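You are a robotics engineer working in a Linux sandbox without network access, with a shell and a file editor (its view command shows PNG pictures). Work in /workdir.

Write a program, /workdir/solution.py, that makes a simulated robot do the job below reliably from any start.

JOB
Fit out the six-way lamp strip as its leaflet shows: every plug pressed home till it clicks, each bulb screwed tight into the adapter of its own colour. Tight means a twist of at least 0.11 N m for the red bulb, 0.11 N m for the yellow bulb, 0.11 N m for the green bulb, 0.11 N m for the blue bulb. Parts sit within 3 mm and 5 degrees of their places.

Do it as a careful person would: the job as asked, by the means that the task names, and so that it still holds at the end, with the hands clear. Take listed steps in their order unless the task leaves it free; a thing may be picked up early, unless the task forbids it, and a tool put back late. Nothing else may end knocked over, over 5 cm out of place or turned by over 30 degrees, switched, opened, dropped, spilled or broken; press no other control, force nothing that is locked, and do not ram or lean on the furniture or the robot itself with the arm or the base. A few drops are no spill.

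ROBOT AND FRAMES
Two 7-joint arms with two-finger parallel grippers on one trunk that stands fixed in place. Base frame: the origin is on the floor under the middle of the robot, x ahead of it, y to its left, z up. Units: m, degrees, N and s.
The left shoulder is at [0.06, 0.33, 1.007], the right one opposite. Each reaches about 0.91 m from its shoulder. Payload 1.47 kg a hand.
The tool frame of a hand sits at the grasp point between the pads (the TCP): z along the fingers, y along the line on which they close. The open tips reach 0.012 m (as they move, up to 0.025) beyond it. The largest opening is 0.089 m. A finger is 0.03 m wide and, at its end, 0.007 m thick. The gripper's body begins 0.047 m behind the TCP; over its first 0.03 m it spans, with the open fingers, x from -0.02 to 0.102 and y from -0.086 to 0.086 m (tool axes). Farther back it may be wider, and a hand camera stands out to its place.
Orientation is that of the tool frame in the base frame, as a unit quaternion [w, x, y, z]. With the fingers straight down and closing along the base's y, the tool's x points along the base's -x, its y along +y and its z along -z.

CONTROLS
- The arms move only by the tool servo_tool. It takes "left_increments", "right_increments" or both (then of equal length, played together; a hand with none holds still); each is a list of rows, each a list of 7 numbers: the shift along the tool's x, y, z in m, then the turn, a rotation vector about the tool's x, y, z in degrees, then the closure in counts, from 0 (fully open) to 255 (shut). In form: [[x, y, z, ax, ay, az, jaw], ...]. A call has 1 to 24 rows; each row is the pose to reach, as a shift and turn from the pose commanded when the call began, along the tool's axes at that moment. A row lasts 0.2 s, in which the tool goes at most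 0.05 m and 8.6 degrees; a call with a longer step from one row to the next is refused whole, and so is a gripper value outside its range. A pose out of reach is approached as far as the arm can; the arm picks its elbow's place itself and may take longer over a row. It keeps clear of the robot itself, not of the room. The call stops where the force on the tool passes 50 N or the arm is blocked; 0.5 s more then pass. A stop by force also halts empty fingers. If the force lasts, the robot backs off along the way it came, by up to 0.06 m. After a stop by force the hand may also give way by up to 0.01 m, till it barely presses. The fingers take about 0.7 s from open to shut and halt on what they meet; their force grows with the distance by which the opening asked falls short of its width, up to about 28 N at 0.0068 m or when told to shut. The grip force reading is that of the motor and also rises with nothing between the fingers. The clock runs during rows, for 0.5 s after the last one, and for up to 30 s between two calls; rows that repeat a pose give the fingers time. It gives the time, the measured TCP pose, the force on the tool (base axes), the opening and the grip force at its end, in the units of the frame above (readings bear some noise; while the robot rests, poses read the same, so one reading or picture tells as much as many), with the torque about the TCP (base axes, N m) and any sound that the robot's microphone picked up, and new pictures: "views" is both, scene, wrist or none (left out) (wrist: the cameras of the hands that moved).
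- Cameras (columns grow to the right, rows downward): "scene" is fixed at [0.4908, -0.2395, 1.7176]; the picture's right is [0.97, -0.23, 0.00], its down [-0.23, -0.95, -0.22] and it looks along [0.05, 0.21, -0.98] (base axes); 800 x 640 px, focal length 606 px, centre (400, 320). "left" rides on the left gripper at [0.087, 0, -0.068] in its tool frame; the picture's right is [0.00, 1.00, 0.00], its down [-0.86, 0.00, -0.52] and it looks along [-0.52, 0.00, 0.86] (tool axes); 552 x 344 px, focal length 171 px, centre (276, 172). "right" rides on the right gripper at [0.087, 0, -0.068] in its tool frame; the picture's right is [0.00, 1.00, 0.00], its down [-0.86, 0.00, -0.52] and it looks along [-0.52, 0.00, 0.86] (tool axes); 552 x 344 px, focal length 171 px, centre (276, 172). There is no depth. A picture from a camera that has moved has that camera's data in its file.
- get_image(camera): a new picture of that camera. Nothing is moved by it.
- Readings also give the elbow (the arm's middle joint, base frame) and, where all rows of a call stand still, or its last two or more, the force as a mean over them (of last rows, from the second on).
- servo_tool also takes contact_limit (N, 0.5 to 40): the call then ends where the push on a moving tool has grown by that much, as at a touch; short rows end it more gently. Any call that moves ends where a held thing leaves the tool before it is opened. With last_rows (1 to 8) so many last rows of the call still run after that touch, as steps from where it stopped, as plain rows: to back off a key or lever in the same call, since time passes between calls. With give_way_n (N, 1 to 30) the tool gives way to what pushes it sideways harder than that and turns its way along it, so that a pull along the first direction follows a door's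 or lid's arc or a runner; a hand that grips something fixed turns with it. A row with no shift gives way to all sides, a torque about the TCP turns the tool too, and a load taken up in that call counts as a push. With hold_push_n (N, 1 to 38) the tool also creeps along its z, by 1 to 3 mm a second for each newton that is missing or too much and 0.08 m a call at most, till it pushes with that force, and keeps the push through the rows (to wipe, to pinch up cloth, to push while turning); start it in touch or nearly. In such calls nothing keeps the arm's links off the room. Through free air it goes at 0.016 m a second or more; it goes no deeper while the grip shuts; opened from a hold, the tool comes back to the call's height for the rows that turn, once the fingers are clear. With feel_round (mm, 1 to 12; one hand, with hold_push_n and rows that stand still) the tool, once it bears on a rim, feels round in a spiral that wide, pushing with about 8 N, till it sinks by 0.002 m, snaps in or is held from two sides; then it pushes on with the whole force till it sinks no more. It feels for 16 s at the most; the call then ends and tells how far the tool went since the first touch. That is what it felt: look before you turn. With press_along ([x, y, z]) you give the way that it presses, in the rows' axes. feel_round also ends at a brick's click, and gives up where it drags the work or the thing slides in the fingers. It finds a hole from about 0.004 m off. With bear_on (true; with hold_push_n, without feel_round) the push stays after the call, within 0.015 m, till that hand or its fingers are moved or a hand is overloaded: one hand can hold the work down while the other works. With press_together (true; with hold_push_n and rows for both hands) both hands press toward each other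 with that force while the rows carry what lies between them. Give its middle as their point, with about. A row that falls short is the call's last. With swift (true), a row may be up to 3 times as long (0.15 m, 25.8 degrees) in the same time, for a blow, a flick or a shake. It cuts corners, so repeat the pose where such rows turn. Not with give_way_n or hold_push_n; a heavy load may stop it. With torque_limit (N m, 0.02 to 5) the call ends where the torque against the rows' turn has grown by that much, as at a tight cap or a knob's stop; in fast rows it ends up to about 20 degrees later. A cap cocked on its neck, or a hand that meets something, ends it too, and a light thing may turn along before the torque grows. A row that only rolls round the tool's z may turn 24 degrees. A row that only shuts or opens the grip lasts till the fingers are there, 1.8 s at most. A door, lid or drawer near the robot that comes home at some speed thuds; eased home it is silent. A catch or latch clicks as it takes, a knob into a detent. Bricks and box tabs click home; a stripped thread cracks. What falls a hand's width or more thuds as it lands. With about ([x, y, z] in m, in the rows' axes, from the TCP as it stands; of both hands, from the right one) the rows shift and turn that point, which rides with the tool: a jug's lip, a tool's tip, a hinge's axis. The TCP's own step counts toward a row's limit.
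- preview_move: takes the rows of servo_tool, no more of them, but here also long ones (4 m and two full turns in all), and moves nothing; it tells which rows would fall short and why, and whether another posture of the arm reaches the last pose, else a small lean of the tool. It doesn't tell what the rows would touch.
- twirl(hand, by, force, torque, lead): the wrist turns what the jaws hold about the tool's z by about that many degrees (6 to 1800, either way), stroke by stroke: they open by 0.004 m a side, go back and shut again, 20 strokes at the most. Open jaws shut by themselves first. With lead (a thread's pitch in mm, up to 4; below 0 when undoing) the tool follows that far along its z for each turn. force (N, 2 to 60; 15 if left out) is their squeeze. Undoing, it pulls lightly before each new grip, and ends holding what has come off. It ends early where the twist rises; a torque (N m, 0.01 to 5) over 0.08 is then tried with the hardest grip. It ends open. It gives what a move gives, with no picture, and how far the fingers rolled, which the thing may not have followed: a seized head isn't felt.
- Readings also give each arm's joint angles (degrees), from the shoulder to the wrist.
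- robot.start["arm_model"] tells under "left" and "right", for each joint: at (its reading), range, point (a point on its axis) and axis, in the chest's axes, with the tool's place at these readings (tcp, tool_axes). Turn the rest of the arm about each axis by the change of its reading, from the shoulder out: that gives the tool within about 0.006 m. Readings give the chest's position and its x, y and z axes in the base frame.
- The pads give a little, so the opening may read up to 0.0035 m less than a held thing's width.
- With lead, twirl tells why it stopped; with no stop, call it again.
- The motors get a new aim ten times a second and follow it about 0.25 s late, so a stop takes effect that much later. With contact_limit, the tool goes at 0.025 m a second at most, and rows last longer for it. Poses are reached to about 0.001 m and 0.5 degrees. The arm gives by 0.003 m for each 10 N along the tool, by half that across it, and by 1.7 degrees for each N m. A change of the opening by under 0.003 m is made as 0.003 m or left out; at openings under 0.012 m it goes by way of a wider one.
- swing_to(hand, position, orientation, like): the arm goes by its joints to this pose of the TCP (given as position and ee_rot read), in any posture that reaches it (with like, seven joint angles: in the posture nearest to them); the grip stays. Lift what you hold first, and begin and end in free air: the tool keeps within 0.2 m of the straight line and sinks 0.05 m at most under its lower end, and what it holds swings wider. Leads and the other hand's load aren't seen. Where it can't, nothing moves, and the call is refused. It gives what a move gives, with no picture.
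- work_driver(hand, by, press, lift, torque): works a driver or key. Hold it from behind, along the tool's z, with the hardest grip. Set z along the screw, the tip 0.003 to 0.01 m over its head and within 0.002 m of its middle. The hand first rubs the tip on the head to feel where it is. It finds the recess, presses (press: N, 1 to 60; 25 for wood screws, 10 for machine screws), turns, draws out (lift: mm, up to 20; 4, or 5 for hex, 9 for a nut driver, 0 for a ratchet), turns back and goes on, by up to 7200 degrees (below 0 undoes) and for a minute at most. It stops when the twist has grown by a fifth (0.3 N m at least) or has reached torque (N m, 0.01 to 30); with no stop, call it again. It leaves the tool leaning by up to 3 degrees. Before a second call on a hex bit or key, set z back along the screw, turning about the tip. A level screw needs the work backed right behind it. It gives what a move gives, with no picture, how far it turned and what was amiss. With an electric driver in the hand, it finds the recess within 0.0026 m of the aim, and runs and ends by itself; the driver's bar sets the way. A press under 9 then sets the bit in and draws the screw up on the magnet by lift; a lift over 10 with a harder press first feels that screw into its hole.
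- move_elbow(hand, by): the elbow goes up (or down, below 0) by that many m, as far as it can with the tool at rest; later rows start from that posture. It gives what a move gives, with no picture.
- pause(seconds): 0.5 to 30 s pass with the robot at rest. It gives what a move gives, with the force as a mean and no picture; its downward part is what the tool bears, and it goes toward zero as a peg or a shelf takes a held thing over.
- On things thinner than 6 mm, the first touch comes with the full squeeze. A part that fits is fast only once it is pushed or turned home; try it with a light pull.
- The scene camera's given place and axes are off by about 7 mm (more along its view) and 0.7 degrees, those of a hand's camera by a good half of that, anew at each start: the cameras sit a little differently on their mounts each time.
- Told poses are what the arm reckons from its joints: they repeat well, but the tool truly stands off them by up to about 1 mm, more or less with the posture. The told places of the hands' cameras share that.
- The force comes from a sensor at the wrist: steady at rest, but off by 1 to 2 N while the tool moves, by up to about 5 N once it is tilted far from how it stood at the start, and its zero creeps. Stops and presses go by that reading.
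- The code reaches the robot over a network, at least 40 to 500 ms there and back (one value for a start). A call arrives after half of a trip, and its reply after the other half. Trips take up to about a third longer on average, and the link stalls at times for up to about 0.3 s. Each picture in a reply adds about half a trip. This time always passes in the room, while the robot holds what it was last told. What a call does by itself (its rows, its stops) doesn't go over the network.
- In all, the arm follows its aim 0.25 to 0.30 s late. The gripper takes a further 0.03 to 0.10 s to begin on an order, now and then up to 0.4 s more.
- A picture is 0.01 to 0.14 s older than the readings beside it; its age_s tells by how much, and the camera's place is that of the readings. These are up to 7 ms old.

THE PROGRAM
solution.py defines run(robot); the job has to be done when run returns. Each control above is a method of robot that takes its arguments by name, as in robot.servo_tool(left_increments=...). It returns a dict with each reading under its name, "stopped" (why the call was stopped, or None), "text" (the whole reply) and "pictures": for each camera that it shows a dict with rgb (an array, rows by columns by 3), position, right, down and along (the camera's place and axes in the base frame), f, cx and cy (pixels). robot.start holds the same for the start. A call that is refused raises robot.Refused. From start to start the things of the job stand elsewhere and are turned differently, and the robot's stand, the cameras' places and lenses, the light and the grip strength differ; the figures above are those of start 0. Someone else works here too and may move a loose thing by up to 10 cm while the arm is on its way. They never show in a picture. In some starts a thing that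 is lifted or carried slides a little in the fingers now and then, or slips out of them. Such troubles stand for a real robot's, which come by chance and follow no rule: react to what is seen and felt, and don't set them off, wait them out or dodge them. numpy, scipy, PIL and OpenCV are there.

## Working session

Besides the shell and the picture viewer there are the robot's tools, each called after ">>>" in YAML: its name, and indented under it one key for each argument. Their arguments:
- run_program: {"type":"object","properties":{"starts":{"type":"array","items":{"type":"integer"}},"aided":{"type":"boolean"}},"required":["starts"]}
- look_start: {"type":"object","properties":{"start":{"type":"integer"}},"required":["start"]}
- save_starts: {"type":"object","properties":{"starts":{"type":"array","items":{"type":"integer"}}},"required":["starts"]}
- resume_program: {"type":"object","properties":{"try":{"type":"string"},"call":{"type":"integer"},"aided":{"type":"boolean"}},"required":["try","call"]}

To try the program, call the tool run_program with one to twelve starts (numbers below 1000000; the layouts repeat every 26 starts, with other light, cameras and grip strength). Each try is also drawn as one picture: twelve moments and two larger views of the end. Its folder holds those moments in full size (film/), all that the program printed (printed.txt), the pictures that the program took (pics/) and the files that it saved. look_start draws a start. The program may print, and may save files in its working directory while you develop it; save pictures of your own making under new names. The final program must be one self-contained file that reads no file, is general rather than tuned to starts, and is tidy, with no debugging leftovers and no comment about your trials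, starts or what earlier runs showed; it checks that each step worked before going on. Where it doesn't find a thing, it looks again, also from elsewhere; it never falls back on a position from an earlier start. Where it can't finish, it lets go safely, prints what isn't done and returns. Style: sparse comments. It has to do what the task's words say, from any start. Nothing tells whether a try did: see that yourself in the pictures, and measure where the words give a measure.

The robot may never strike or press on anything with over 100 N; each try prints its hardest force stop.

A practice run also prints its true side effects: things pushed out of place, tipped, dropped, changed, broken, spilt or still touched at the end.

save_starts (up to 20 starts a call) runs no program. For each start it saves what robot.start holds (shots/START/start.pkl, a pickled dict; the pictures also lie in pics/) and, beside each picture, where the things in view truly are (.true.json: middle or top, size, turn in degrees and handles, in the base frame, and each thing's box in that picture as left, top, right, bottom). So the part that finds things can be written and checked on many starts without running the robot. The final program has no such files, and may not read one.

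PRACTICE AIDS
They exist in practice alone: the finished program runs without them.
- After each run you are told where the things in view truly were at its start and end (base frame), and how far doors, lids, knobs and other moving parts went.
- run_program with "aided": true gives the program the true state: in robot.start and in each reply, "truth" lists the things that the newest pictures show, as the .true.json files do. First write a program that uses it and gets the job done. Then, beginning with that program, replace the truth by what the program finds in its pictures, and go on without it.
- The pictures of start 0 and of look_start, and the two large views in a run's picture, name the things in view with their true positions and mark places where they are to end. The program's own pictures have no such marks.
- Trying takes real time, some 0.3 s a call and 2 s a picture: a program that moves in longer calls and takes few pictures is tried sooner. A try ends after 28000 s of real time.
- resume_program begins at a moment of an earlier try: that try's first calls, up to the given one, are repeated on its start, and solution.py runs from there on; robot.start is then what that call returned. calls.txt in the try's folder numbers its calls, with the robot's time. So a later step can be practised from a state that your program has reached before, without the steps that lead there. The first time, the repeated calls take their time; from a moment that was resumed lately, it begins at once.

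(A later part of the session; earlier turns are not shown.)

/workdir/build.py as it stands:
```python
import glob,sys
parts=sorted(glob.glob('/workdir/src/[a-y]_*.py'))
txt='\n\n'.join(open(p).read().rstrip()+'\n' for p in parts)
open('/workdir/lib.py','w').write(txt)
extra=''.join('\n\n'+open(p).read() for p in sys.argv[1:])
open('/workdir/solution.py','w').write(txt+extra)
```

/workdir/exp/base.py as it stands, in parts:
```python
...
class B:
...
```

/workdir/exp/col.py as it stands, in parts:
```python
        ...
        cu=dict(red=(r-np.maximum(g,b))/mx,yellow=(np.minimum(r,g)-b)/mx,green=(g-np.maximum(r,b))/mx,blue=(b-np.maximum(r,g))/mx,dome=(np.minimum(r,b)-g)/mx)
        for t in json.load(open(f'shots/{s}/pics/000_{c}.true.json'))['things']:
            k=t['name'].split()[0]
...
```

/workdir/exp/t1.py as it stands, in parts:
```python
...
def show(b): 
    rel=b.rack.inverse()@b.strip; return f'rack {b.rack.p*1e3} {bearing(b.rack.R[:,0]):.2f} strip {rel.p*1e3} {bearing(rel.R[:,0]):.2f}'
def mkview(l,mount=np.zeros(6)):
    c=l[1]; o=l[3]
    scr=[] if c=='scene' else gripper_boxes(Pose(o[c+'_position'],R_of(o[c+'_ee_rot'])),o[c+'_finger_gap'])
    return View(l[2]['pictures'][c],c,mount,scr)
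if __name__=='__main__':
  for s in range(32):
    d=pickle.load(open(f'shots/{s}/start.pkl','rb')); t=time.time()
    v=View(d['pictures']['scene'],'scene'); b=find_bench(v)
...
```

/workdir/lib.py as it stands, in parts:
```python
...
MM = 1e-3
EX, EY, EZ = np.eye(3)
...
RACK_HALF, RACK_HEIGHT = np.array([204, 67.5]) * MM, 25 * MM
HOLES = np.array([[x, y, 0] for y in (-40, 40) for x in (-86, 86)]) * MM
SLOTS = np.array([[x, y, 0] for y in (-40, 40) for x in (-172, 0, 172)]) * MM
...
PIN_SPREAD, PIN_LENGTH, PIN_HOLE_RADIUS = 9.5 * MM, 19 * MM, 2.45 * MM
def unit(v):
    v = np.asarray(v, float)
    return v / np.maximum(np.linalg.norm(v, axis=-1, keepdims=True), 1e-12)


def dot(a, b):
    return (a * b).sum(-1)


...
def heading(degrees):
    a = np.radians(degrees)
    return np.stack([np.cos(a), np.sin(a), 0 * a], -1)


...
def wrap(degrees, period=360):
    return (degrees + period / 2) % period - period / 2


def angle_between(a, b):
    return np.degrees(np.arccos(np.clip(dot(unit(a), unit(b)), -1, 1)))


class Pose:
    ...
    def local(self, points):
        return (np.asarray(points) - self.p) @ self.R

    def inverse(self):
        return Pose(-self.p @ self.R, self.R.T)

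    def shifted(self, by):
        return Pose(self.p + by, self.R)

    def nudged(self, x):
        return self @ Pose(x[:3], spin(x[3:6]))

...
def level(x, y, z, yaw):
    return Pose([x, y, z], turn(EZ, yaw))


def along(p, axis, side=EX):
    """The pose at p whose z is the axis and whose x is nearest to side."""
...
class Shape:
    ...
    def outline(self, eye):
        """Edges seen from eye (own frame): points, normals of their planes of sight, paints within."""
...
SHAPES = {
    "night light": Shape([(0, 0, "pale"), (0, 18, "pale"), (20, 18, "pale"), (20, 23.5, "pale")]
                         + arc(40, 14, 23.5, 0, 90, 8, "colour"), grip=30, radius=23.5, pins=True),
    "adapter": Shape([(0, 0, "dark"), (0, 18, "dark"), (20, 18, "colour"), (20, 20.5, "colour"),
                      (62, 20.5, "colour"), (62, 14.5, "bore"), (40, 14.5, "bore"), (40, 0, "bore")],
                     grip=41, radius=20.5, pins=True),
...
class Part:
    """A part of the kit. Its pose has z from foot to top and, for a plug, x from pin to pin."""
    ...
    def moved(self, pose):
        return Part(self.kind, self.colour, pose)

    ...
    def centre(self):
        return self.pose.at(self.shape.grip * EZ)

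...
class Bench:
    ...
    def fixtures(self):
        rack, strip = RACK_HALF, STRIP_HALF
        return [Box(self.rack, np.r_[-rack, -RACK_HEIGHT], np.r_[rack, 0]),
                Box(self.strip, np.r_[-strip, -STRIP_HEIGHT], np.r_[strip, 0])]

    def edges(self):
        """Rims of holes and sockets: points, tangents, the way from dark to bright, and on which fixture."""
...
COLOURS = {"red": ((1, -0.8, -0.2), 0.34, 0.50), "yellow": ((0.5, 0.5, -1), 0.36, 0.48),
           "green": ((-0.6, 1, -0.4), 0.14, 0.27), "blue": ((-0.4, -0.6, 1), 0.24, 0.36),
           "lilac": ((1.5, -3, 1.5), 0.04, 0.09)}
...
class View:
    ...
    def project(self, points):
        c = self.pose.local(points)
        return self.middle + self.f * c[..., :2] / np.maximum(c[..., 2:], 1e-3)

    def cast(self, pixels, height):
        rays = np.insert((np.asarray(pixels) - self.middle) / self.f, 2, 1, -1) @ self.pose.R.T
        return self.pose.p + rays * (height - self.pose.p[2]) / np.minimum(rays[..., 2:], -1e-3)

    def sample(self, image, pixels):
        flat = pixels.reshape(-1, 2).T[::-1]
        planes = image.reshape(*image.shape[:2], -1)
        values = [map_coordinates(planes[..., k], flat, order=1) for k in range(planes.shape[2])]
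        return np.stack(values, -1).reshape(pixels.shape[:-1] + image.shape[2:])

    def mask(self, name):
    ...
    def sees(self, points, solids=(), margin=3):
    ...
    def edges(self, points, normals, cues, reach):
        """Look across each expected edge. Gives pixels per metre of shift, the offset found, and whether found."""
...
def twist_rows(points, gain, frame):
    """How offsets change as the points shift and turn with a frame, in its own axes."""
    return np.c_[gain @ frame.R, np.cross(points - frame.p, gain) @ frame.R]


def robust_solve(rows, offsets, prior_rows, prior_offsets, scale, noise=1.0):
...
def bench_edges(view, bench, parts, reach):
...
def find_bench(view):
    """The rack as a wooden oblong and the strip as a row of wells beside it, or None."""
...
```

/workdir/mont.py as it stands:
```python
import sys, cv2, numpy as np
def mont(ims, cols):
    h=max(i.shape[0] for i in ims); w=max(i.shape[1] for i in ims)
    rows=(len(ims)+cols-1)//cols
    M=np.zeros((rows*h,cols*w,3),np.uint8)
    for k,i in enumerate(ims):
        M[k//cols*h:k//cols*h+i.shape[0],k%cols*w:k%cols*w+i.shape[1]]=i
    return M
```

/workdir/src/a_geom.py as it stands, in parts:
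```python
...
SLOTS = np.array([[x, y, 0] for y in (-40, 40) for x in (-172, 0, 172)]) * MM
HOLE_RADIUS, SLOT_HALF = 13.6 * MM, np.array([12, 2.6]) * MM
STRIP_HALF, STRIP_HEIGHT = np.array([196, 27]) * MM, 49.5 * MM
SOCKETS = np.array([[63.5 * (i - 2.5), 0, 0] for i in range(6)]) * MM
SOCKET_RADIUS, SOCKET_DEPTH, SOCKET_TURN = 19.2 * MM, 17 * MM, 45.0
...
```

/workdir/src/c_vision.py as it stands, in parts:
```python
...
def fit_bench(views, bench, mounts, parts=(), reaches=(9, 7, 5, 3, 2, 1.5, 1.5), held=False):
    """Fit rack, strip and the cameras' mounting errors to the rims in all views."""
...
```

>>> resume_program:
  try: "006_start0"
  call: 12

```text
start 0: the program ran to its end; ended at 108 s after 29 calls; force stops 0; side effects: ls adapter1 is still touched; picture: runs/007_start0/film.png
truly, at the start (base frame, m): dome night light middle [0.647, -0.169, 0.753], turned 40.0 degrees; dome night light middle [0.364, 0.224, 0.753], turned -158.0 degrees; red bulb adapter middle [0.521, 0.11, 0.75], turned 142.0 degrees; yellow bulb adapter middle [0.499, 0.032, 0.777], turned -45.0 degrees; green bulb adapter middle [0.682, -0.123, 0.75], turned -34.0 degrees; blue bulb adapter middle [0.555, -0.209, 0.75], turned -49.0 degrees; red bulb middle [0.484, -0.158, 0.749], turned -105.0 degrees; yellow bulb middle [0.478, 0.146, 0.753], turned -142.0 degrees; green bulb middle [0.355, -0.014, 0.749], turned -14.0 degrees; blue bulb middle [0.597, 0.022, 0.749], turned 145.0 degrees; lamp strip leaflet middle [0.71, 0.263, 0.863], turned -45.0 degrees; stand post middle [0.714, -0.219, 0.8], turned -45.0 degrees; stopper rod middle [0.755, -0.178, 0.806], turned -45.0 degrees
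truly, at the end (base frame, m): dome night light middle [0.647, -0.169, 0.753], turned 40.0 degrees; dome night light middle [0.364, 0.224, 0.753], turned -158.0 degrees; red bulb adapter middle [0.521, 0.11, 0.75], turned 142.0 degrees; yellow bulb adapter middle [0.577, 0.154, 0.785], turned -1.0 degrees; green bulb adapter middle [0.682, -0.123, 0.75], turned -34.0 degrees; blue bulb adapter middle [0.555, -0.209, 0.75], turned -49.0 degrees; red bulb middle [0.484, -0.158, 0.749], turned -105.0 degrees; yellow bulb middle [0.478, 0.146, 0.753], turned -142.0 degrees; green bulb middle [0.355, -0.014, 0.749], turned -14.0 degrees; blue bulb middle [0.597, 0.022, 0.749], turned 145.0 degrees; lamp strip leaflet middle [0.71, 0.263, 0.863], turned -45.0 degrees; bean hopper middle [0.806, -0.127, 0.778], turned -45.0 degrees; stopper rod middle [0.755, -0.178, 0.806], turned -45.0 degrees; stand post middle [0.714, -0.219, 0.8], turned -45.0 degrees
True /workdir/runs/007_start0 True
--- give 1.5 0 7 [576.3 153.1 833.8] 20.2
raw t 23.2 [576.2 152.9 831.9] yaw 6.8 0.0408 [0.2, -0.5, 6.8] [-0.02, 0.03, -0.09] 
--- feel 2.5 0 0 [576.6 151.5 832.4] 25.7
raw t 29.9 [576.1 151.7 821.3] yaw 0.3 0.0408 [-0.4, 0.4, 1.9] [-0.01, -0.05, 0.01] ['the right tool went since the first touch: [0.0, -0.0006, -0.0066]', 'stopped in row 2 (right hand): it sank and bears again, or is held from two sides; the commanded pose is now the measured one']
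--- feel 0 2 7 [575.  154.6 833.2] 32.5
raw t 44.1 [572.  153.7 821.1] yaw 1.6 0.0408 [0.6, -0.3, 1.2] [0.05, -0.02, -0.12] ['the right tool went since the first touch: [-0.0035, -0.0013, -0.0118]', 'stopped in row 2 (right hand): it sank and bears again, or is held from two sides; the commanded pose is now the measured one']
--- feel 1 1 14 [576.5 153.2 833.1] 46.8
raw t 64.4 [576.9 153.3 832.3] yaw 13.3 0.0408 [0.9, -0.8, 5.1] [-0.04, -0.08, -0.02] ['the right tool went since the first touch: [0.0002, -0.0008, -0.0009]']
--- sweep 0 0 25 [574.1 153.6 832.4] 66.9
raw t 70.7 [574.1 152.9 828.4] yaw 0.2 0.0408 [0.0, -0.5, 1.1] [0.02, -0.12, 0.08] ['stopped in row 15 (right hand): the torque grew by the amount asked; the commanded pose is now the measured one']
--- sweep 1.5 0 25 [576.2 152.1 832.5] 73.7
raw t 77.6 [576.8 153.1 827.5] yaw 0.3 0.0408 [0.2, 0.2, 1.2] [0.1, -0.02, 0.09] ['stopped in row 15 (right hand): the torque grew by the amount asked; the commanded pose is now the measured one']
--- sweep 0 1.5 25 [575.2 154.  833.3] 80.8
raw t 88.6 [574.9 154.5 832.2] yaw -21.2 0.0408 [-0.4, -1.2, 5.0] [0.07, 0.1, 0.02] 
--- sweepgive 0 1.5 25 [574.7 153.3 833.2] 92.0
raw t 97.1 [575.1 152.8 827.7] yaw 0.3 0.0408 [-0.5, -0.3, 0.9] [0.01, -0.05, 0.08] ['stopped in row 15 (right hand): the torque grew by the amount asked; the commanded pose is now the measured one']
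push
raw t 101.7 [575.6 152.9 822.3] yaw 0.0 0.0408 [0.6, -0.3, 3.2] [0.07, -0.05, 0.17] 
raw t 103.8 [576.8 153.  820.2] yaw 0.2 0.0408 [-2.6, -4.5, 14.7] [-0.2, 0.11, 0.26] 
raw t 106.0 [577.1 153.1 814.8] yaw 0.1 0.0408 [-6.0, -7.2, 22.0] [-0.38, 0.15, 0.25] ['heard: snap']
raw t 108.2 [577.2 153.4 814.4] yaw -0.1 0.0408 [-8.5, -9.6, 26.9] [-0.41, 0.14, 0.15]
```

```bash
cd /workdir; d=$(ls -d runs/* | tail -1); echo $d; head -c 3200 $d/printed.txt
```

```text
runs/007_start0
True /workdir/runs/007_start0 True
--- give 1.5 0 7 [576.3 153.1 833.8] 20.2
raw t 23.2 [576.2 152.9 831.9] yaw 6.8 0.0408 [0.2, -0.5, 6.8] [-0.02, 0.03, -0.09] 
--- feel 2.5 0 0 [576.6 151.5 832.4] 25.7
raw t 29.9 [576.1 151.7 821.3] yaw 0.3 0.0408 [-0.4, 0.4, 1.9] [-0.01, -0.05, 0.01] ['the right tool went since the first touch: [0.0, -0.0006, -0.0066]', 'stopped in row 2 (right hand): it sank and bears again, or is held from two sides; the commanded pose is now the measured one']
--- feel 0 2 7 [575.  154.6 833.2] 32.5
raw t 44.1 [572.  153.7 821.1] yaw 1.6 0.0408 [0.6, -0.3, 1.2] [0.05, -0.02, -0.12] ['the right tool went since the first touch: [-0.0035, -0.0013, -0.0118]', 'stopped in row 2 (right hand): it sank and bears again, or is held from two sides; the commanded pose is now the measured one']
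--- feel 1 1 14 [576.5 153.2 833.1] 46.8
raw t 64.4 [576.9 153.3 832.3] yaw 13.3 0.0408 [0.9, -0.8, 5.1] [-0.04, -0.08, -0.02] ['the right tool went since the first touch: [0.0002, -0.0008, -0.0009]']
--- sweep 0 0 25 [574.1 153.6 832.4] 66.9
raw t 70.7 [574.1 152.9 828.4] yaw 0.2 0.0408 [0.0, -0.5, 1.1] [0.02, -0.12, 0.08] ['stopped in row 15 (right hand): the torque grew by the amount asked; the commanded pose is now the measured one']
--- sweep 1.5 0 25 [576.2 152.1 832.5] 73.7
raw t 77.6 [576.8 153.1 827.5] yaw 0.3 0.0408 [0.2, 0.2, 1.2] [0.1, -0.02, 0.09] ['stopped in row 15 (right hand): the torque grew by the amount asked; the commanded pose is now the measured one']
--- sweep 0 1.5 25 [575.2 154.  833.3] 80.8
raw t 88.6 [574.9 154.5 832.2] yaw -21.2 0.0408 [-0.4, -1.2, 5.0] [0.07, 0.1, 0.02] 
--- sweepgive 0 1.5 25 [574.7 153.3 833.2] 92.0
raw t 97.1 [575.1 152.8 827.7] yaw 0.3 0.0408 [-0.5, -0.3, 0.9] [0.01, -0.05, 0.08] ['stopped in row 15 (right hand): the torque grew by the amount asked; the commanded pose is now the measured one']
push
raw t 101.7 [575.6 152.9 822.3] yaw 0.0 0.0408 [0.6, -0.3, 3.2] [0.07, -0.05, 0.17] 
raw t 103.8 [576.8 153.  820.2] yaw 0.2 0.0408 [-2.6, -4.5, 14.7] [-0.2, 0.11, 0.26] 
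raw t 106.0 [577.1 153.1 814.8] yaw 0.1 0.0408 [-6.0, -7.2, 22.0] [-0.38, 0.15, 0.25] ['heard: snap']
raw t 108.2 [577.2 153.4 814.4] yaw -0.1 0.0408 [-8.5, -9.6, 26.9] [-0.41, 0.14, 0.15] 
```

```bash
cd /workdir
cat > src/d_parts.py <<'E'
def stencil(view, part):
    """The part as it would show: masks of its colour, its foot and a margin round the colour, and their corner."""
    shape = part.shape
    pixels = view.project(part.pose.at(shape.points[:, ::2]))
    scale = view.f / max(view.pose.local(part.centre)[2], 0.02)
    margin = int(np.ceil(0.004 * scale))
    corner = np.floor(pixels.min((0, 1))).astype(int) - margin - 1
    size = np.ceil(pixels.max((0, 1))).astype(int) + margin + 2 - corner
    if size.max() > 400:
        return None
    eye = part.pose.local(view.pose.p)
    canvas = np.zeros(size[::-1], np.uint8)
    faces = [i for i, paint in enumerate(shape.paints) if paint != "bore"]
    for i in sorted(faces, key=lambda i: -abs(shape.corners[i:i + 2, 0].mean() - eye[2])):
        hull = cv2.convexHull(np.rint(8 * (pixels[shape.face == i].reshape(-1, 2) - corner)).astype(np.int32))
        cv2.fillConvexPoly(canvas, hull, 1 if shape.paints[i] == "colour" else 2, shift=3)
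    if "bore" in shape.paints and eye[2] > shape.top:
        mouth = pixels[shape.ring_paint == "bore"][0]
        cv2.fillConvexPoly(canvas, np.rint(8 * (mouth - corner)).astype(np.int32), 3, shift=3)
    colour = canvas == 1
    disc = cv2.getStructuringElement(cv2.MORPH_ELLIPSE, (2 * margin + 1,) * 2)
    around = (cv2.dilate(colour.astype(np.uint8), disc) > 0) & ~colour
    if part.colour == "yellow":
        around &= canvas != 3
    return colour, canvas == 2, around, corner


def cutout(image, corner, size):
    return cv2.warpAffine(image, np.float32([[1, 0, -corner[0]], [0, 1, -corner[1]]]), tuple(map(int, size)),
                          flags=cv2.INTER_NEAREST)


def likeness(view, part, slide=0.0):
    """How well the picture shows the part (1 at best), and its pose after sliding it level by up to slide."""
    drawn = stencil(view, part)
    if drawn is None or drawn[0].sum() < 20:
        return -1.0, part.pose
    colour, foot, around, corner = drawn
    reach = int(round(slide * view.f / view.pose.local(part.centre)[2]))
    window = (corner - reach, np.array(colour.shape[::-1]) + 2 * reach)
    tint, body = (cutout(view.mask(name), *window) for name in (part.colour, part.shape.paints[0]))
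    share = {"night light": 0.4, "adapter": 0.25, "bulb": 0.0}[part.kind] * min(1, 3 * foot.sum() / colour.sum())
    weights = (1 - share) * (1.5 * colour / colour.sum() - 0.8 * around / around.sum())
    score = cv2.matchTemplate(tint, weights.astype(np.float32), cv2.TM_CCORR) - 0.5 * (1 - share)
    if share:
        score += cv2.matchTemplate(body, (share * foot / foot.sum()).astype(np.float32), cv2.TM_CCORR)
    _, best, _, at = cv2.minMaxLoc(score)
    spot = view.cast(view.project(part.centre) + np.array(at) - reach, part.centre[2])
    return best, part.pose.shifted(spot - part.centre)


def part_edges(view, part, solids, reach):
    points, normals, paints = part.shape.outline(part.pose.local(view.pose.p))
    points, normals = part.pose.at(points), normals @ part.pose.R.T
    seen = view.sees(points, [part, *solids], reach + 2) & (paints != "bore")
    cues = np.where((paints == "colour")[:, None], COLOURS[part.colour][0], 0)
    gain, offset, found = view.edges(points[seen], normals[seen], cues[seen], reach)
    return points[seen], gain, offset, found, paints[seen]


def fit_part(views, part, spread, solids=(), reaches=(4, 3, 2, 1.5), axes=None):
    """Fit a part to its edges. spread: how far it may shift and turn about its grip point, along axes."""
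    start = pivot = Pose(part.centre, np.eye(3) if axes is None else axes)
    inside, spread = pivot.inverse() @ part.pose, np.array(spread, float)
    state = np.zeros(6)
    for reach in reaches:
        fitted = part.moved(pivot @ inside)
        points, gain, offset, found, paints = (
            np.concatenate(a) for a in zip(*(part_edges(v, fitted, solids, reach) for v in views)))
        if found.sum() < 12:
            break
        rows = twist_rows(points[found], gain[found], Pose(pivot.p, start.R))
        noise = np.where(paints[found] == "colour", 1.0, 1.6)
        state += robust_solve(rows, offset[found], np.diag(1 / spread), -state / spread, max(0.5, reach / 4), noise)
        pivot = start.nudged(state)
    fitted = part.moved(pivot @ inside)
    fitted.score = (found & (np.abs(offset) < 1)).sum() / max(len(found), 30)
    return fitted


def resting_spread(part):
    if part.upright:
        return np.array([0.003, 0.003, 0.001, 0.05, 0.05, 1e-4])
    return np.array([0.02, 0.02, 0.002, 0.06, 0.06, 0.5])


def laid(kind, colour, centre, yaw):
    axis = heading(yaw) + (0.2 * EZ if kind == "bulb" else 0)
    return Part(kind, colour, along(centre - SHAPES[kind].grip * unit(axis), axis, np.cross(EZ, axis)))


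def stood(kind, colour, site, bench):
    return Part(kind, colour, bench.rack @ Pose(site - (BULB_SINK if kind == "bulb" else 0) * EZ))


def candidates(view, kind, colour, bench, solids=(), near=None, within=0.0):
    """Likely places of a part in a picture, best first: lying on table or rack, or standing in the rack."""
    shape, guesses = SHAPES[kind], []

    def in_range(spot):
        x, y, _ = bench.rack.local(spot)
        return abs(x) < 0.5 and -0.16 < y < 0.27 and (near is None or np.linalg.norm((spot - near)[:2]) < within)

    depth = cv2.distanceTransform((view.mask(colour) > 0.5).astype(np.uint8), cv2.DIST_L2, 5)
    for _ in range(14):
        _, inner, _, pixel = cv2.minMaxLoc(depth)
        spot = view.cast(pixel, bench.table + shape.radius)
        scale = view.f / max(view.pose.local(spot)[2], 0.02)
        cv2.circle(depth, pixel, int(max(1.6 * inner, 0.028 * scale)), 0, -1)
        if inner < 2 or inner / scale < (0.003 if colour == "lilac" else 0.011):
            continue
        for floor in (bench.table, bench.rack.p[2]):
            spot = view.cast(pixel, floor + shape.radius)
            off_rack = (np.abs(bench.rack.local(spot)[:2]) - RACK_HALF).max()
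            if in_range(spot) and (off_rack > -0.005 if floor == bench.table else off_rack < 0.005):
                back = 0.015 if kind == "night light" else 0
                tries = [likeness(view, laid(kind, colour, spot - back * heading(yaw), yaw), 0.014)
                         for yaw in range(0, 360, 15)]
                scores = np.array([t[0] for t in tries])
                peaks = (scores >= np.roll(scores, 1)) & (scores > np.roll(scores, -1))
                guesses += [tries[i] for i in np.flatnonzero(peaks & (scores > max(0.3, scores.max() - 0.2)))]
    for site in np.vstack([HOLES, SLOTS]) if shape.pins else HOLES:
        part = stood(kind, colour, site, bench)
        if in_range(part.centre):
            guesses.append(likeness(view, part, 0.002))
    found = []
    for score, pose in sorted(guesses, key=lambda g: -g[0])[:8]:
        if score > 0.3:
            part = Part(kind, colour, pose)
            part = fit_part([view], part, resting_spread(part), [*bench.fixtures(), *solids])
            part.score = 0.65 * likeness(view, part)[0] + 0.35 * part.score
            found.append(part)
    return sorted(found, key=lambda p: -p.score)


def pin_turn(views, part, solids=()):
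    """Turn a plug's pose so that its x runs from pin to pin; also gives how clearly the pins show."""
    turns = np.arange(0, 180, 3.0)
    heights = -np.linspace(0.15, 0.85, 6) * PIN_LENGTH
    spots = (PIN_SPREAD * np.array([1, -1])[:, None, None] * heading(turns)[:, None, None] + heights[:, None] * EZ)
    points = part.pose.at(spots.reshape(-1, 3))
    total, count = np.zeros(len(turns)), np.zeros(len(turns))
    for view in views:
        across = unit(np.cross(part.pose.z, view.pose.p - points))
        light = view.sample(view.rgb, view.project(points[:, None] + np.arange(-4, 4.1)[:, None] * MM * across[:, None]))
        light = light.min(2)
        core, left, right = light[:, 3:6].mean(1), light[:, :2].mean(1), light[:, 7:].mean(1)
        ridge = np.maximum(core - np.maximum(left, right), 0.5 * (np.minimum(left, right) - core))
        seen = view.sees(points, [part, *solids]).reshape(len(turns), -1)
        total += (np.tanh(np.maximum(ridge, 0) / 40).reshape(len(turns), -1) * seen).sum(1)
        count += seen.sum(1)
    score = total / (count + 4)
    best = score.argmax()
    near = np.abs(wrap(turns - turns[best], 180)) < 25
    weight = np.maximum(score - 0.75 * score[best], 0) * near + 1e-9 * near
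    angle = turns[best] + (weight @ wrap(turns - turns[best], 180)) / weight.sum()
    return part.pose @ level(0, 0, 0, angle), score[best] - score[~near].max()
E
sed -i 's/^PIN_SPREAD, PIN_LENGTH.*/&\nBULB_SINK = 18 * MM/' src/a_geom.py
python3 build.py; cat > exp/t2.py <<'E'
from t1 import *
import json
from mont import mont
KIT=[('night light','lilac')]+[(k,c) for k in('adapter','bulb') for c in('red','yellow','green','blue')]
def mid(p): return p.pose.at(EZ*(p.shape.top+p.shape.foot)/2)
def draw(view,parts,zoom=1,solids=()):
    im=cv2.resize(np.clip(view.rgb,0,255).astype(np.uint8)[...,::-1],None,fx=zoom,fy=zoom,interpolation=cv2.INTER_CUBIC)
    for p in parts:
        pts,g,off,f,pa=part_edges(view,p,solids,1.5)
        for q,ok in zip((view.project(pts)+.5)*zoom-.5,f&(abs(off)<1)): cv2.circle(im,tuple(np.rint(q).astype(int)),1,(255,255,0) if ok else (255,0,255),-1)
        if p.shape.pins:
            for s in(-1,1):
                for hh in(0.3,.6,1):
                    q=(view.project(p.pose.at([s*PIN_SPREAD,0,-hh*PIN_LENGTH]))+.5)*zoom-.5; cv2.circle(im,tuple(np.rint(q).astype(int)),1,(0,0,255),-1)
    return im
def crop(view,p,zoom=3,half=.06,solids=(),out=300):
    im=draw(view,[p],zoom,solids); c=(view.project(mid(p))+.5)*zoom; r=half*view.f/view.pose.local(mid(p))[2]*zoom
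    return cv2.resize(cutout(im,(c-r).astype(int),(2*r,2*r)),(out,out),interpolation=cv2.INTER_AREA)
def truth(s):
    th={}
    for c in ['scene','left','right']:
        for t in json.load(open(f'shots/{s}/pics/000_{c}.true.json'))['things']: th[(t['name'],tuple(t['centre']))]=t
    return list(th.values())
if __name__=='__main__':
  for s in range(32):
    d=pickle.load(open(f'shots/{s}/start.pkl','rb')); v=View(d['pictures']['scene'],'scene'); b=find_bench(v)
    if not b: continue
    t=time.time(); T=truth(s); out=[]; 
    for k,c in KIT:
        cs=candidates(v,k,c,b); tt=[x for x in T if x['name']==('dome night light' if c=='lilac' else f'{c} bulb'+' adapter'*(k=='adapter'))]
        ok=lambda p,x: np.linalg.norm((mid(p)-x['centre'])[:2])<.03 and p.upright==(x['tilt']<20)
        bad=max([p.score for p in cs if not any(ok(p,x) for x in tt)]+[0])
        for x in tt:
            g=[p for p in cs if ok(p,x)]
            alt=max([p.score for p in g if angle_between(p.pose.z,g[0].pose.z)>30]+[0])
            out.append('%02d/%02d/%02d'%(g[0].score*100 if g else 0,alt*100,bad*100))
    print(s,*out,round(time.time()-t,1))
E
python3 exp/t2.py
```

```text
0 81/00/00 76/00/00 75/61/63 84/00/56 82/58/66 79/00/77 57/52/58 74/53/00 74/50/53 79/51/50 1.6
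1 78/00/00 86/00/00 86/00/51 75/59/46 84/54/63 82/00/70 76/47/00 68/48/48 77/48/51 73/53/50 1.7
2 00/00/00 64/00/00 00/00/51 74/00/59 75/00/66 77/57/55 67/00/49 78/47/50 64/00/56 75/50/55 1.7
3 90/00/00 78/00/00 82/00/63 84/00/55 78/00/78 84/00/62 70/46/60 81/00/49 80/00/64 73/00/57 1.8
4 78/00/00 78/00/00 81/00/52 76/00/61 80/00/67 75/58/55 83/55/00 67/44/56 00/00/54 68/00/56 1.4
5 93/00/00 00/00/00 62/00/49 78/00/69 78/49/60 78/54/63 71/50/44 67/46/52 87/48/58 67/45/58 2.2
6 88/00/00 76/00/00 82/53/65 74/00/58 84/69/56 80/00/51 73/00/49 68/00/56 76/46/49 71/00/51 1.6
7 85/00/00 86/00/00 82/00/65 85/00/00 84/54/67 80/54/65 80/43/49 00/00/00 73/43/52 79/55/53 1.4
8 86/00/00 81/00/00 73/45/00 80/00/74 77/00/65 83/56/00 00/00/53 87/00/57 77/49/60 00/00/50 1.4
9 74/00/00 72/00/00 76/64/53 71/60/68 84/00/72 80/00/64 66/00/52 75/51/59 00/00/67 00/00/50 1.6
10 90/00/00 87/00/00 81/00/64 75/60/47 82/00/47 00/00/57 84/00/49 68/45/58 75/49/49 85/00/00 1.7
11 80/00/00 89/00/00 84/00/49 81/52/52 84/58/69 77/57/63 75/54/00 76/47/66 75/49/55 83/47/61 1.8
12 78/00/00 76/00/00 83/00/72 75/00/71 78/54/61 84/62/71 72/46/59 86/00/57 56/49/49 73/51/50 1.7
13 72/00/38 51/00/38 79/57/66 81/64/79 85/60/71 00/00/52 72/45/60 68/45/49 48/39/54 72/00/43 1.5
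15 81/00/00 82/00/00 79/69/61 80/67/46 79/00/66 00/00/32 74/45/48 67/00/52 73/00/49 00/00/00 1.5
17 84/00/00 89/00/00 76/57/63 81/00/46 82/00/65 75/62/44 74/38/61 77/52/55 80/00/54 85/00/57 1.6
18 83/00/00 57/00/00 80/00/61 81/00/71 78/67/50 00/00/58 74/45/47 71/44/51 75/46/50 70/50/00 1.7
19 59/00/35 55/00/35 00/00/52 80/56/53 83/00/67 76/00/45 84/00/50 75/00/59 75/00/75 72/00/69 1.6
20 77/00/00 86/00/00 77/51/59 74/47/64 81/55/72 78/49/64 65/49/55 68/47/47 87/00/51 73/48/52 1.9
21 86/00/00 82/00/00 76/00/63 79/58/71 81/00/56 84/00/52 87/00/64 72/43/52 80/53/51 84/46/00 1.9
22 79/00/37 79/00/37 76/63/68 74/00/00 80/55/78 62/42/54 86/00/56 00/00/46 74/52/52 00/00/57 1.8
23 67/00/00 63/00/00 81/68/62 81/00/70 81/66/55 00/00/46 69/50/50 70/00/49 69/00/54 51/00/36 1.7
24 92/00/00 92/00/00 78/52/67 76/49/59 72/00/67 00/00/48 85/56/50 73/53/58 84/00/65 76/52/00 1.8
26 78/00/00 84/00/00 78/55/66 87/00/53 85/50/67 80/00/71 71/46/58 81/51/00 72/48/53 76/49/51 1.6
27 71/00/00 75/00/00 88/00/56 80/65/53 84/64/57 78/51/71 80/46/00 70/44/45 75/46/56 76/00/57 1.6
28 31/00/00 00/00/00 83/63/73 74/00/66 75/00/74 00/00/56 64/00/60 69/00/51 86/00/58 77/49/00 1.6
29 89/00/00 76/00/00 82/00/63 81/00/52 85/00/70 78/00/62 74/40/57 64/00/48 83/00/54 00/00/51 1.5
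30 76/00/00 76/00/00 86/00/55 80/56/62 80/52/70 81/00/53 83/56/00 70/46/53 78/48/51 76/00/58 1.6
31 90/00/00 86/00/00 63/00/53 80/00/69 81/60/66 79/00/51 85/49/40 70/44/49 85/59/57 73/50/55 2.0
```

```bash
cd /workdir; cat > exp/t3.py <<'E'
from t2 import *
L=pickle.load(open('runs/005_start0/log.pkl','rb')); L0=pickle.load(open('runs/004_start0/log.pkl','rb'))
sv=mkview(L0[0]); b=find_bench(sv)
V=[mkview(l) for l in L if l[1]=='right']
b,m,n,st=fit_bench(V+[sv],b,{'scene':np.zeros(6),'right':np.zeros(6)},reaches=(14,10,7,5,3,2,1.5,1.5))
parts=[]
for k,c in KIT:
    cs=candidates(sv,k,c,b); parts.append(cs[0])
    if c=='lilac': parts.append([p for p in cs if np.linalg.norm(p.centre-cs[0].centre)>.04][0])
ims=[]; RES={}
for i,p in enumerate(parts):
    oth=[q for q in parts if q is not p]+b.fixtures()
    vs=[v for v in V if unit(v.pose.p-p.centre)[2]>.7]
    f=fit_part(vs,p,[.02,.02,.01,.3,.3,.5],oth,reaches=(5,4,3,2,2,1.5)); 
    s=''
    if p.shape.pins and not p.upright:
        f.pose,cl=pin_turn(vs,f,oth); s='roll %.1f clear %.2f'%(np.degrees(np.arcsin(f.pose.R[2,0])),cl)+str([round(np.degrees(np.arcsin(pin_turn([v],f,oth)[0].R[2,0]))) for v in vs])
    parts[i]=f; print(f.name,mid(f)*1e3,'tilt %.1f'%angle_between(f.pose.z,EZ),round(f.score,2),s)
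    for v in vs:
        pts,g,off,ok,pa=part_edges(v,f,oth,2.5); loc=f.pose.local(pts); gl=unit(g)@f.pose.R
        RES.setdefault(p.kind,[]).append(np.c_[loc[:,2]*1e3,np.hypot(*loc[:,:2].T)*1e3,off/np.linalg.norm(g,axis=1)*1e3,gl[:,2]][ok])
    v=min(vs,key=lambda v:np.linalg.norm(v.pose.p-f.centre)+(not v.sees(f.centre[None],margin=25)[0])); ims.append(crop(v,f,4,solids=oth,out=380))
cv2.imwrite('tmp/a.png',mont(ims,5))
for k,r in RES.items():
    r=np.vstack(r); print(k)
    for name,sel in(('side',abs(r[:,3])<.7),('up',r[:,3]>.7),('down',r[:,3]<-.7)):
        q=r[sel]; key=np.c_[np.rint(q[:,0]/4)*4,np.rint(q[:,1]/4)*4]
        print('  ',name,' '.join('%d,%d:%.1f'%(*u,np.median(q[(key==u).all(1),2])) for u in np.unique(key,axis=0) if (key==u).all(1).sum()>12))
E
python3 exp/t3.py
```

```text
night light [ 648.23 -171.83  749.65] tilt 78.8 0.74 roll 6.8 clear 0.06[-51, -19]
night light [363.92 223.37 751.56] tilt 88.7 0.88 roll 88.6 clear 0.03[89, -25, 88]
red adapter [521.39 108.69 750.12] tilt 90.4 0.76 roll 79.3 clear 0.22[79, -83, 79, -55, 79, 79, 79, 78, 79, 78]
yellow adapter [498.58  30.24 775.54] tilt 0.3 0.82 
green adapter [ 682.48 -125.99  747.24] tilt 87.0 0.72 roll 83.0 clear 0.12[-84, 83, 82, 24]
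blue adapter [ 554.87 -214.84  745.3 ] tilt 91.7 0.82 roll 82.2 clear 0.13[-85, 84]
red bulb [ 482.59 -160.05  746.21] tilt 72.1 0.76 
yellow bulb [478.06 144.53 752.04] tilt 92.1 0.53 
green bulb [355.38 -14.07 751.38] tilt 95.8 0.68 
blue bulb [596.22  19.6  748.71] tilt 79.2 0.62 
night light
   side 0,16:-0.3 4,16:0.1 16,16:0.0 20,16:0.3 20,24:-0.3 24,24:0.0 36,24:-0.2 40,24:-0.3 44,24:-0.2
   up 48,20:0.2 52,16:0.4
   down 0,16:1.0 0,20:0.3 20,24:-0.4 40,24:0.1
adapter
   side 0,16:-0.6 0,20:-0.6 4,16:-0.6 8,16:-0.2 12,16:-0.6 16,16:-0.5 20,20:-0.3 24,20:-0.2 28,20:-0.2 32,20:-0.2 36,20:-0.2 40,20:-0.2 44,20:-0.3 48,20:-0.3 52,20:-0.4 56,20:-0.3 60,16:0.2 60,20:0.0 64,16:0.3 64,20:-0.1
   up 60,16:0.4 60,20:0.1 64,16:0.4 64,20:0.1
   down 0,16:-0.4 0,20:-0.4 20,16:1.4 20,20:0.5 60,16:0.8 64,16:2.1
bulb
   side 0,12:-0.1 4,12:-0.4 8,12:-1.3 12,12:-1.0 16,12:-0.3 20,12:-0.6 24,12:-0.6 28,12:-0.2 32,16:0.0 36,16:0.2 40,16:-0.3 40,20:-0.8 44,20:-0.5 48,20:-0.5 48,24:-0.6 52,24:-0.5 56,24:-0.5 60,20:-0.2 64,20:-0.2 68,16:-0.2 68,20:-0.2
   up 68,16:-0.4 72,12:-0.1 76,4:-0.6 76,8:-0.3
   down 0,12:-0.7 20,12:-1.8
```

View /workdir/tmp/a.png

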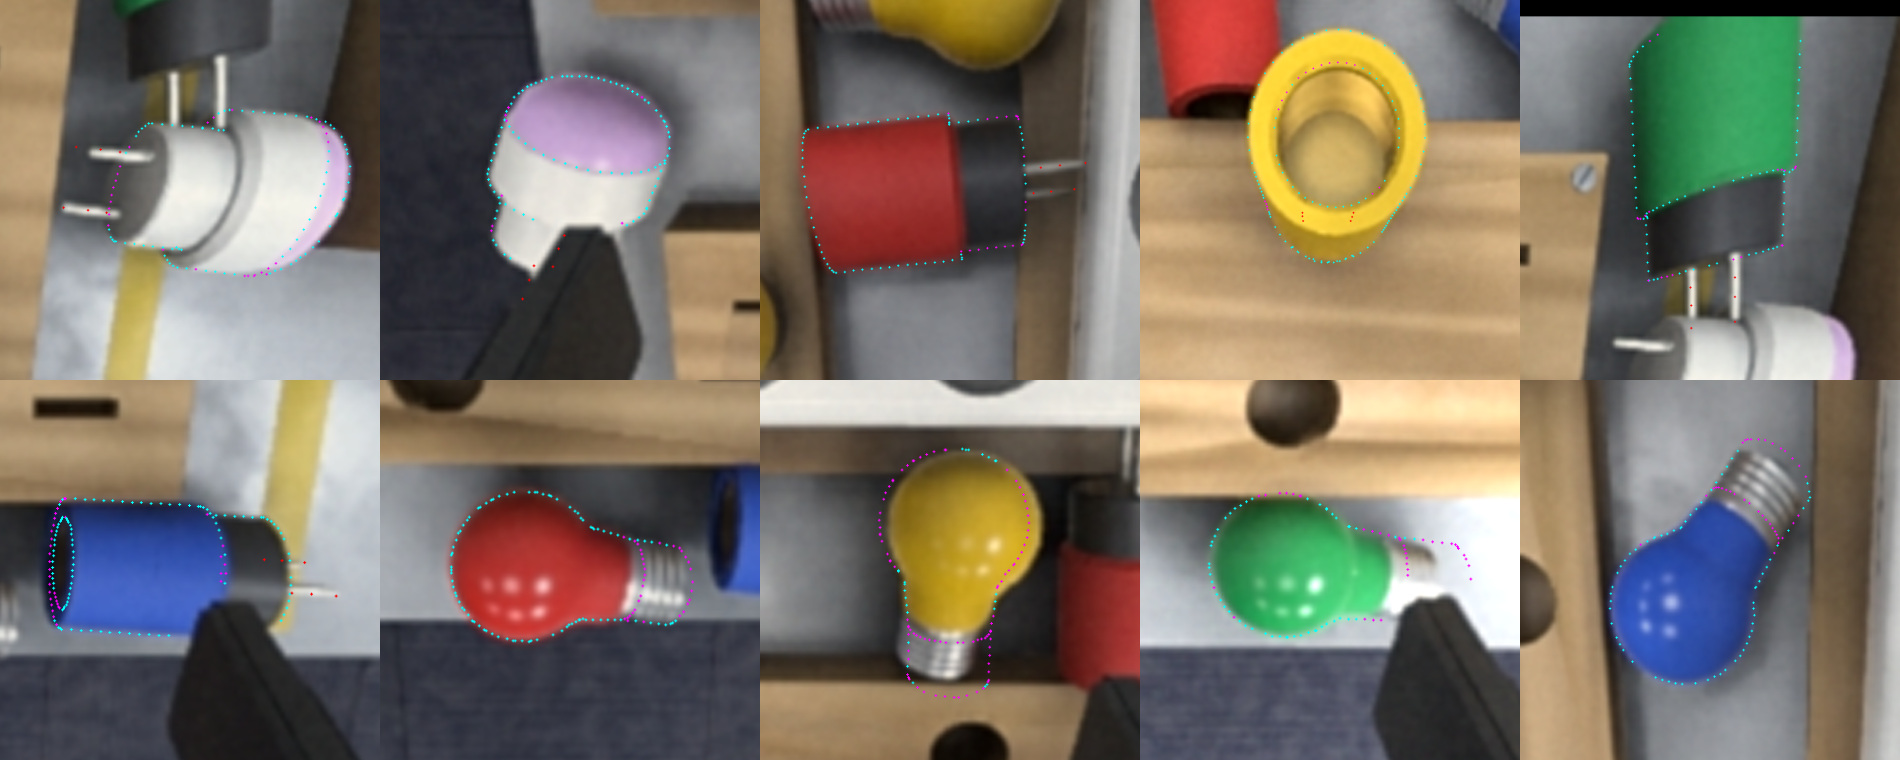

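```bash
cd /workdir; cat > exp/t4.py <<'E'
from t2 import *
import lib
L=pickle.load(open('runs/005_start0/log.pkl','rb')); L0=pickle.load(open('runs/004_start0/log.pkl','rb'))
sv=mkview(L0[0]); b=find_bench(sv)
LL=[l for l in L if l[1]=='right']; V=[mkview(l) for l in LL]
b,m,n,st=fit_bench(V+[sv],b,{'scene':np.zeros(6),'right':np.zeros(6)},reaches=(14,10,7,5,3,2,1.5,1.5))
LL0=[l for l in L0 if l[1]=='right']; V0=[mkview(l,m['right']) for l in LL0]
def pnp(v,b):
    for reach in (6,4,3,2,1.5):
        p,g,o,w=bench_edges(v,b,[],reach)
        if len(p)<40: return False
        v.pose=v.pose.nudged(robust_solve(-twist_rows(p,g,v.pose),o,np.diag([300]*3+[100]*3),np.zeros(6),max(.4,reach/4)))
    return True
V=[v for v in V+V0 if pnp(v,b)]
rows=[];offs=[]
for i,v in enumerate(V):
    p,g,o,w=bench_edges(v,b,[],1.5); B=np.zeros((len(p),6*len(V))); B[:,6*i:6*i+6]=-twist_rows(p,g,v.pose)
    c=v.pose.local(p); xy=c[:,:2]/c[:,2:]; n=unit((g@v.pose.R)[:,:2]); rad=dot(n,xy)*v.f; r2=dot(xy,xy)
    loc=b.rack.local(p); gl=g@b.rack.R; hole=(w==0)&(abs(abs(loc[:,0])-.086)<.02); slot=(w==0)&~hole; pin=(w==1)&(loc[:,2]<.015); sock=(w==1)&~pin
    gn=np.linalg.norm(gl[:,:2],axis=1)
    ex=dict(f=rad,k1=rad*r2,cx=n[:,0]*1e-3,cy=n[:,1]*1e-3,hy=gl[:,1]*np.sign(loc[:,1])*hole,sx=gl[:,0]*np.rint(loc[:,0]/.172)*slot,sy=gl[:,1]*np.sign(loc[:,1])*slot,pitch=gl[:,0]*loc[:,0]/.0635*(w==1),sz=gl[:,2]*(w==1),sv=gl[:,1]*(w==1),su=gl[:,0]*(w==1),pz=gl[:,2]*pin,hr=gn*hole,sr=gn*sock,pr=gn*pin,slr=gn*slot)
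    rows.append(np.c_[B,np.array(list(ex.values())).T]); offs.append(o)
A=np.vstack(rows); o=np.concatenate(offs); n=A.shape[1]
x=robust_solve(A,o,np.eye(n)*.01,np.zeros(n),.4); sd=np.sqrt(np.diag(np.linalg.inv(A.T@A)))*.25
print(len(V),np.median(abs(o)),np.median(abs(o-A@x)))
for k,a,s in zip(ex,x[-len(ex):],sd[-len(ex):]): print(k,'%.2f+-%.2f'%(a*1e3,s*1e3),end='; ')
E
python3 exp/t4.py
```

```text
24 0.15106691782944148 0.1137826950493385
f 0.36+-1.53; k1 0.16+-0.15; cx -8434.50+-51410.55; cy 6122.35+-153481.25; hy -0.12+-0.01; sx -0.23+-0.04; sy -0.16+-0.02; pitch 0.45+-0.01; sz 0.07+-0.07; sv 0.37+-0.04; su 0.10+-0.02; pz -0.10+-0.04; hr -0.05+-0.01; sr 0.00+-0.01; pr -0.00+-0.01; slr 0.00+-0.01; 
```

```bash
cd /workdir; sed -i 's/63.5 \* (i/64 * (i/; s/13.6 \* MM, np.array/13.55 * MM, np.array/' src/a_geom.py; python3 build.py; python3 exp/t4.py; echo; python3 exp/t1.py | tail -22 | cut -c1-150 | grep -v "^ \[" ; python3 exp/t3.py
```

```text
24 0.1310788882110041 0.11499409579515603
f 0.24+-1.54; k1 0.09+-0.15; cx -5234.97+-51140.37; cy 5956.54+-154478.43; hy -0.13+-0.01; sx -0.21+-0.04; sy -0.16+-0.02; pitch -0.01+-0.01; sz 0.71+-0.07; sv -0.17+-0.04; su 0.16+-0.02; pz -0.07+-0.04; hr -0.01+-0.01; sr 0.09+-0.01; pr 0.01+-0.01; slr 0.00+-0.01; 
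31 rack [ 542.96 -137.84  749.77] -45.09 strip [  0.12 180.25  24.51] -0.01 309 1.3
rack [463.81   0.52 763.34] -45.34 strip [ -0.08 180.09  24.51] -0.11
rack [470.05   1.97 753.74] -45.10 strip [ -0.19 180.02  24.46] 0.03 2199 0.5197279453277588 [0.5  0.03 0.75]
[[-1.44  0.9  -0.36  2.44 -1.16  0.06]
rack [470.14   0.29 752.64] -45.13 strip [ -0.19 180.03  23.82] 0.12 2456 0.7606933116912842 [0.5  0.03 0.75]
[[-1.12  0.66 -1.01  4.34 -2.57  0.68]
rack [470.19   0.82 757.98] -45.05 strip [ -0.25 179.92  24.01] 0.10 4230 1.275644063949585 [0.5  0.03 0.76]
[[-1.19  2.84 -4.92  2.56 -0.67 -0.68]
night light [ 647.89 -171.85  750.27] tilt 79.1 0.75 roll 7.2 clear 0.06[-50, -20]
night light [363.43 223.77 751.47] tilt 88.3 0.93 roll 88.2 clear 0.08[88, -50, 88]
red adapter [521.06 109.13 748.72] tilt 87.2 0.72 roll 78.1 clear 0.14[-81, -81, 78, -55, 78, 35, 78, 78, 78, 78]
yellow adapter [498.39  30.13 775.65] tilt 0.3 0.84 
green adapter [ 682.06 -125.97  748.14] tilt 87.6 0.76 roll 82.5 clear 0.05[-75, 82, 83, 47]
blue adapter [ 554.72 -214.83  746.07] tilt 91.7 0.83 roll 83.6 clear 0.13[-84, 85]
red bulb [ 482.37 -160.24  746.37] tilt 71.9 0.76 
yellow bulb [478.35 143.54 754.79] tilt 89.2 0.59 
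green bulb [355.   -14.18 751.54] tilt 95.7 0.69 
blue bulb [596.34  19.3  748.35] tilt 78.4 0.64 
night light
   side 0,16:-0.4 4,16:0.1 16,16:-0.0 20,24:0.0 24,24:0.1 36,24:0.0 40,24:-0.2 44,24:-0.1
   up 48,20:0.2 52,16:0.4
   down 0,16:0.6 0,20:0.7 20,24:-0.2 40,24:0.1
adapter
   side 0,16:-0.5 0,20:-0.5 4,16:-0.7 8,16:-0.3 12,16:-0.4 16,16:-0.4 20,20:-0.2 24,20:-0.1 28,20:-0.2 32,20:-0.2 36,20:-0.2 40,20:-0.2 44,20:-0.3 48,20:-0.3 52,20:-0.3 56,20:-0.3 60,16:0.2 60,20:0.0 64,16:0.1 64,20:0.0
   up 60,16:0.4 60,20:0.1 64,16:0.8 64,20:0.4
   down 0,16:-0.5 0,20:-0.4 20,16:0.7 20,20:0.5 60,16:0.2 64,16:1.6
bulb
   side 0,12:0.2 4,12:-0.3 8,12:-0.9 12,12:-1.0 16,12:-0.2 20,12:-0.5 24,12:-0.6 28,12:-0.1 32,16:0.1 36,16:-0.1 40,16:-0.2 40,20:-0.6 44,20:-0.5 48,20:-0.5 48,24:-0.6 52,24:-0.5 56,24:-0.5 60,20:-0.2 64,20:-0.1 68,16:-0.1 68,20:-0.1
   up 68,16:-0.5 72,12:-0.1 76,4:-0.3 76,8:-0.2
   down 0,12:-0.6 20,12:-1.1
```

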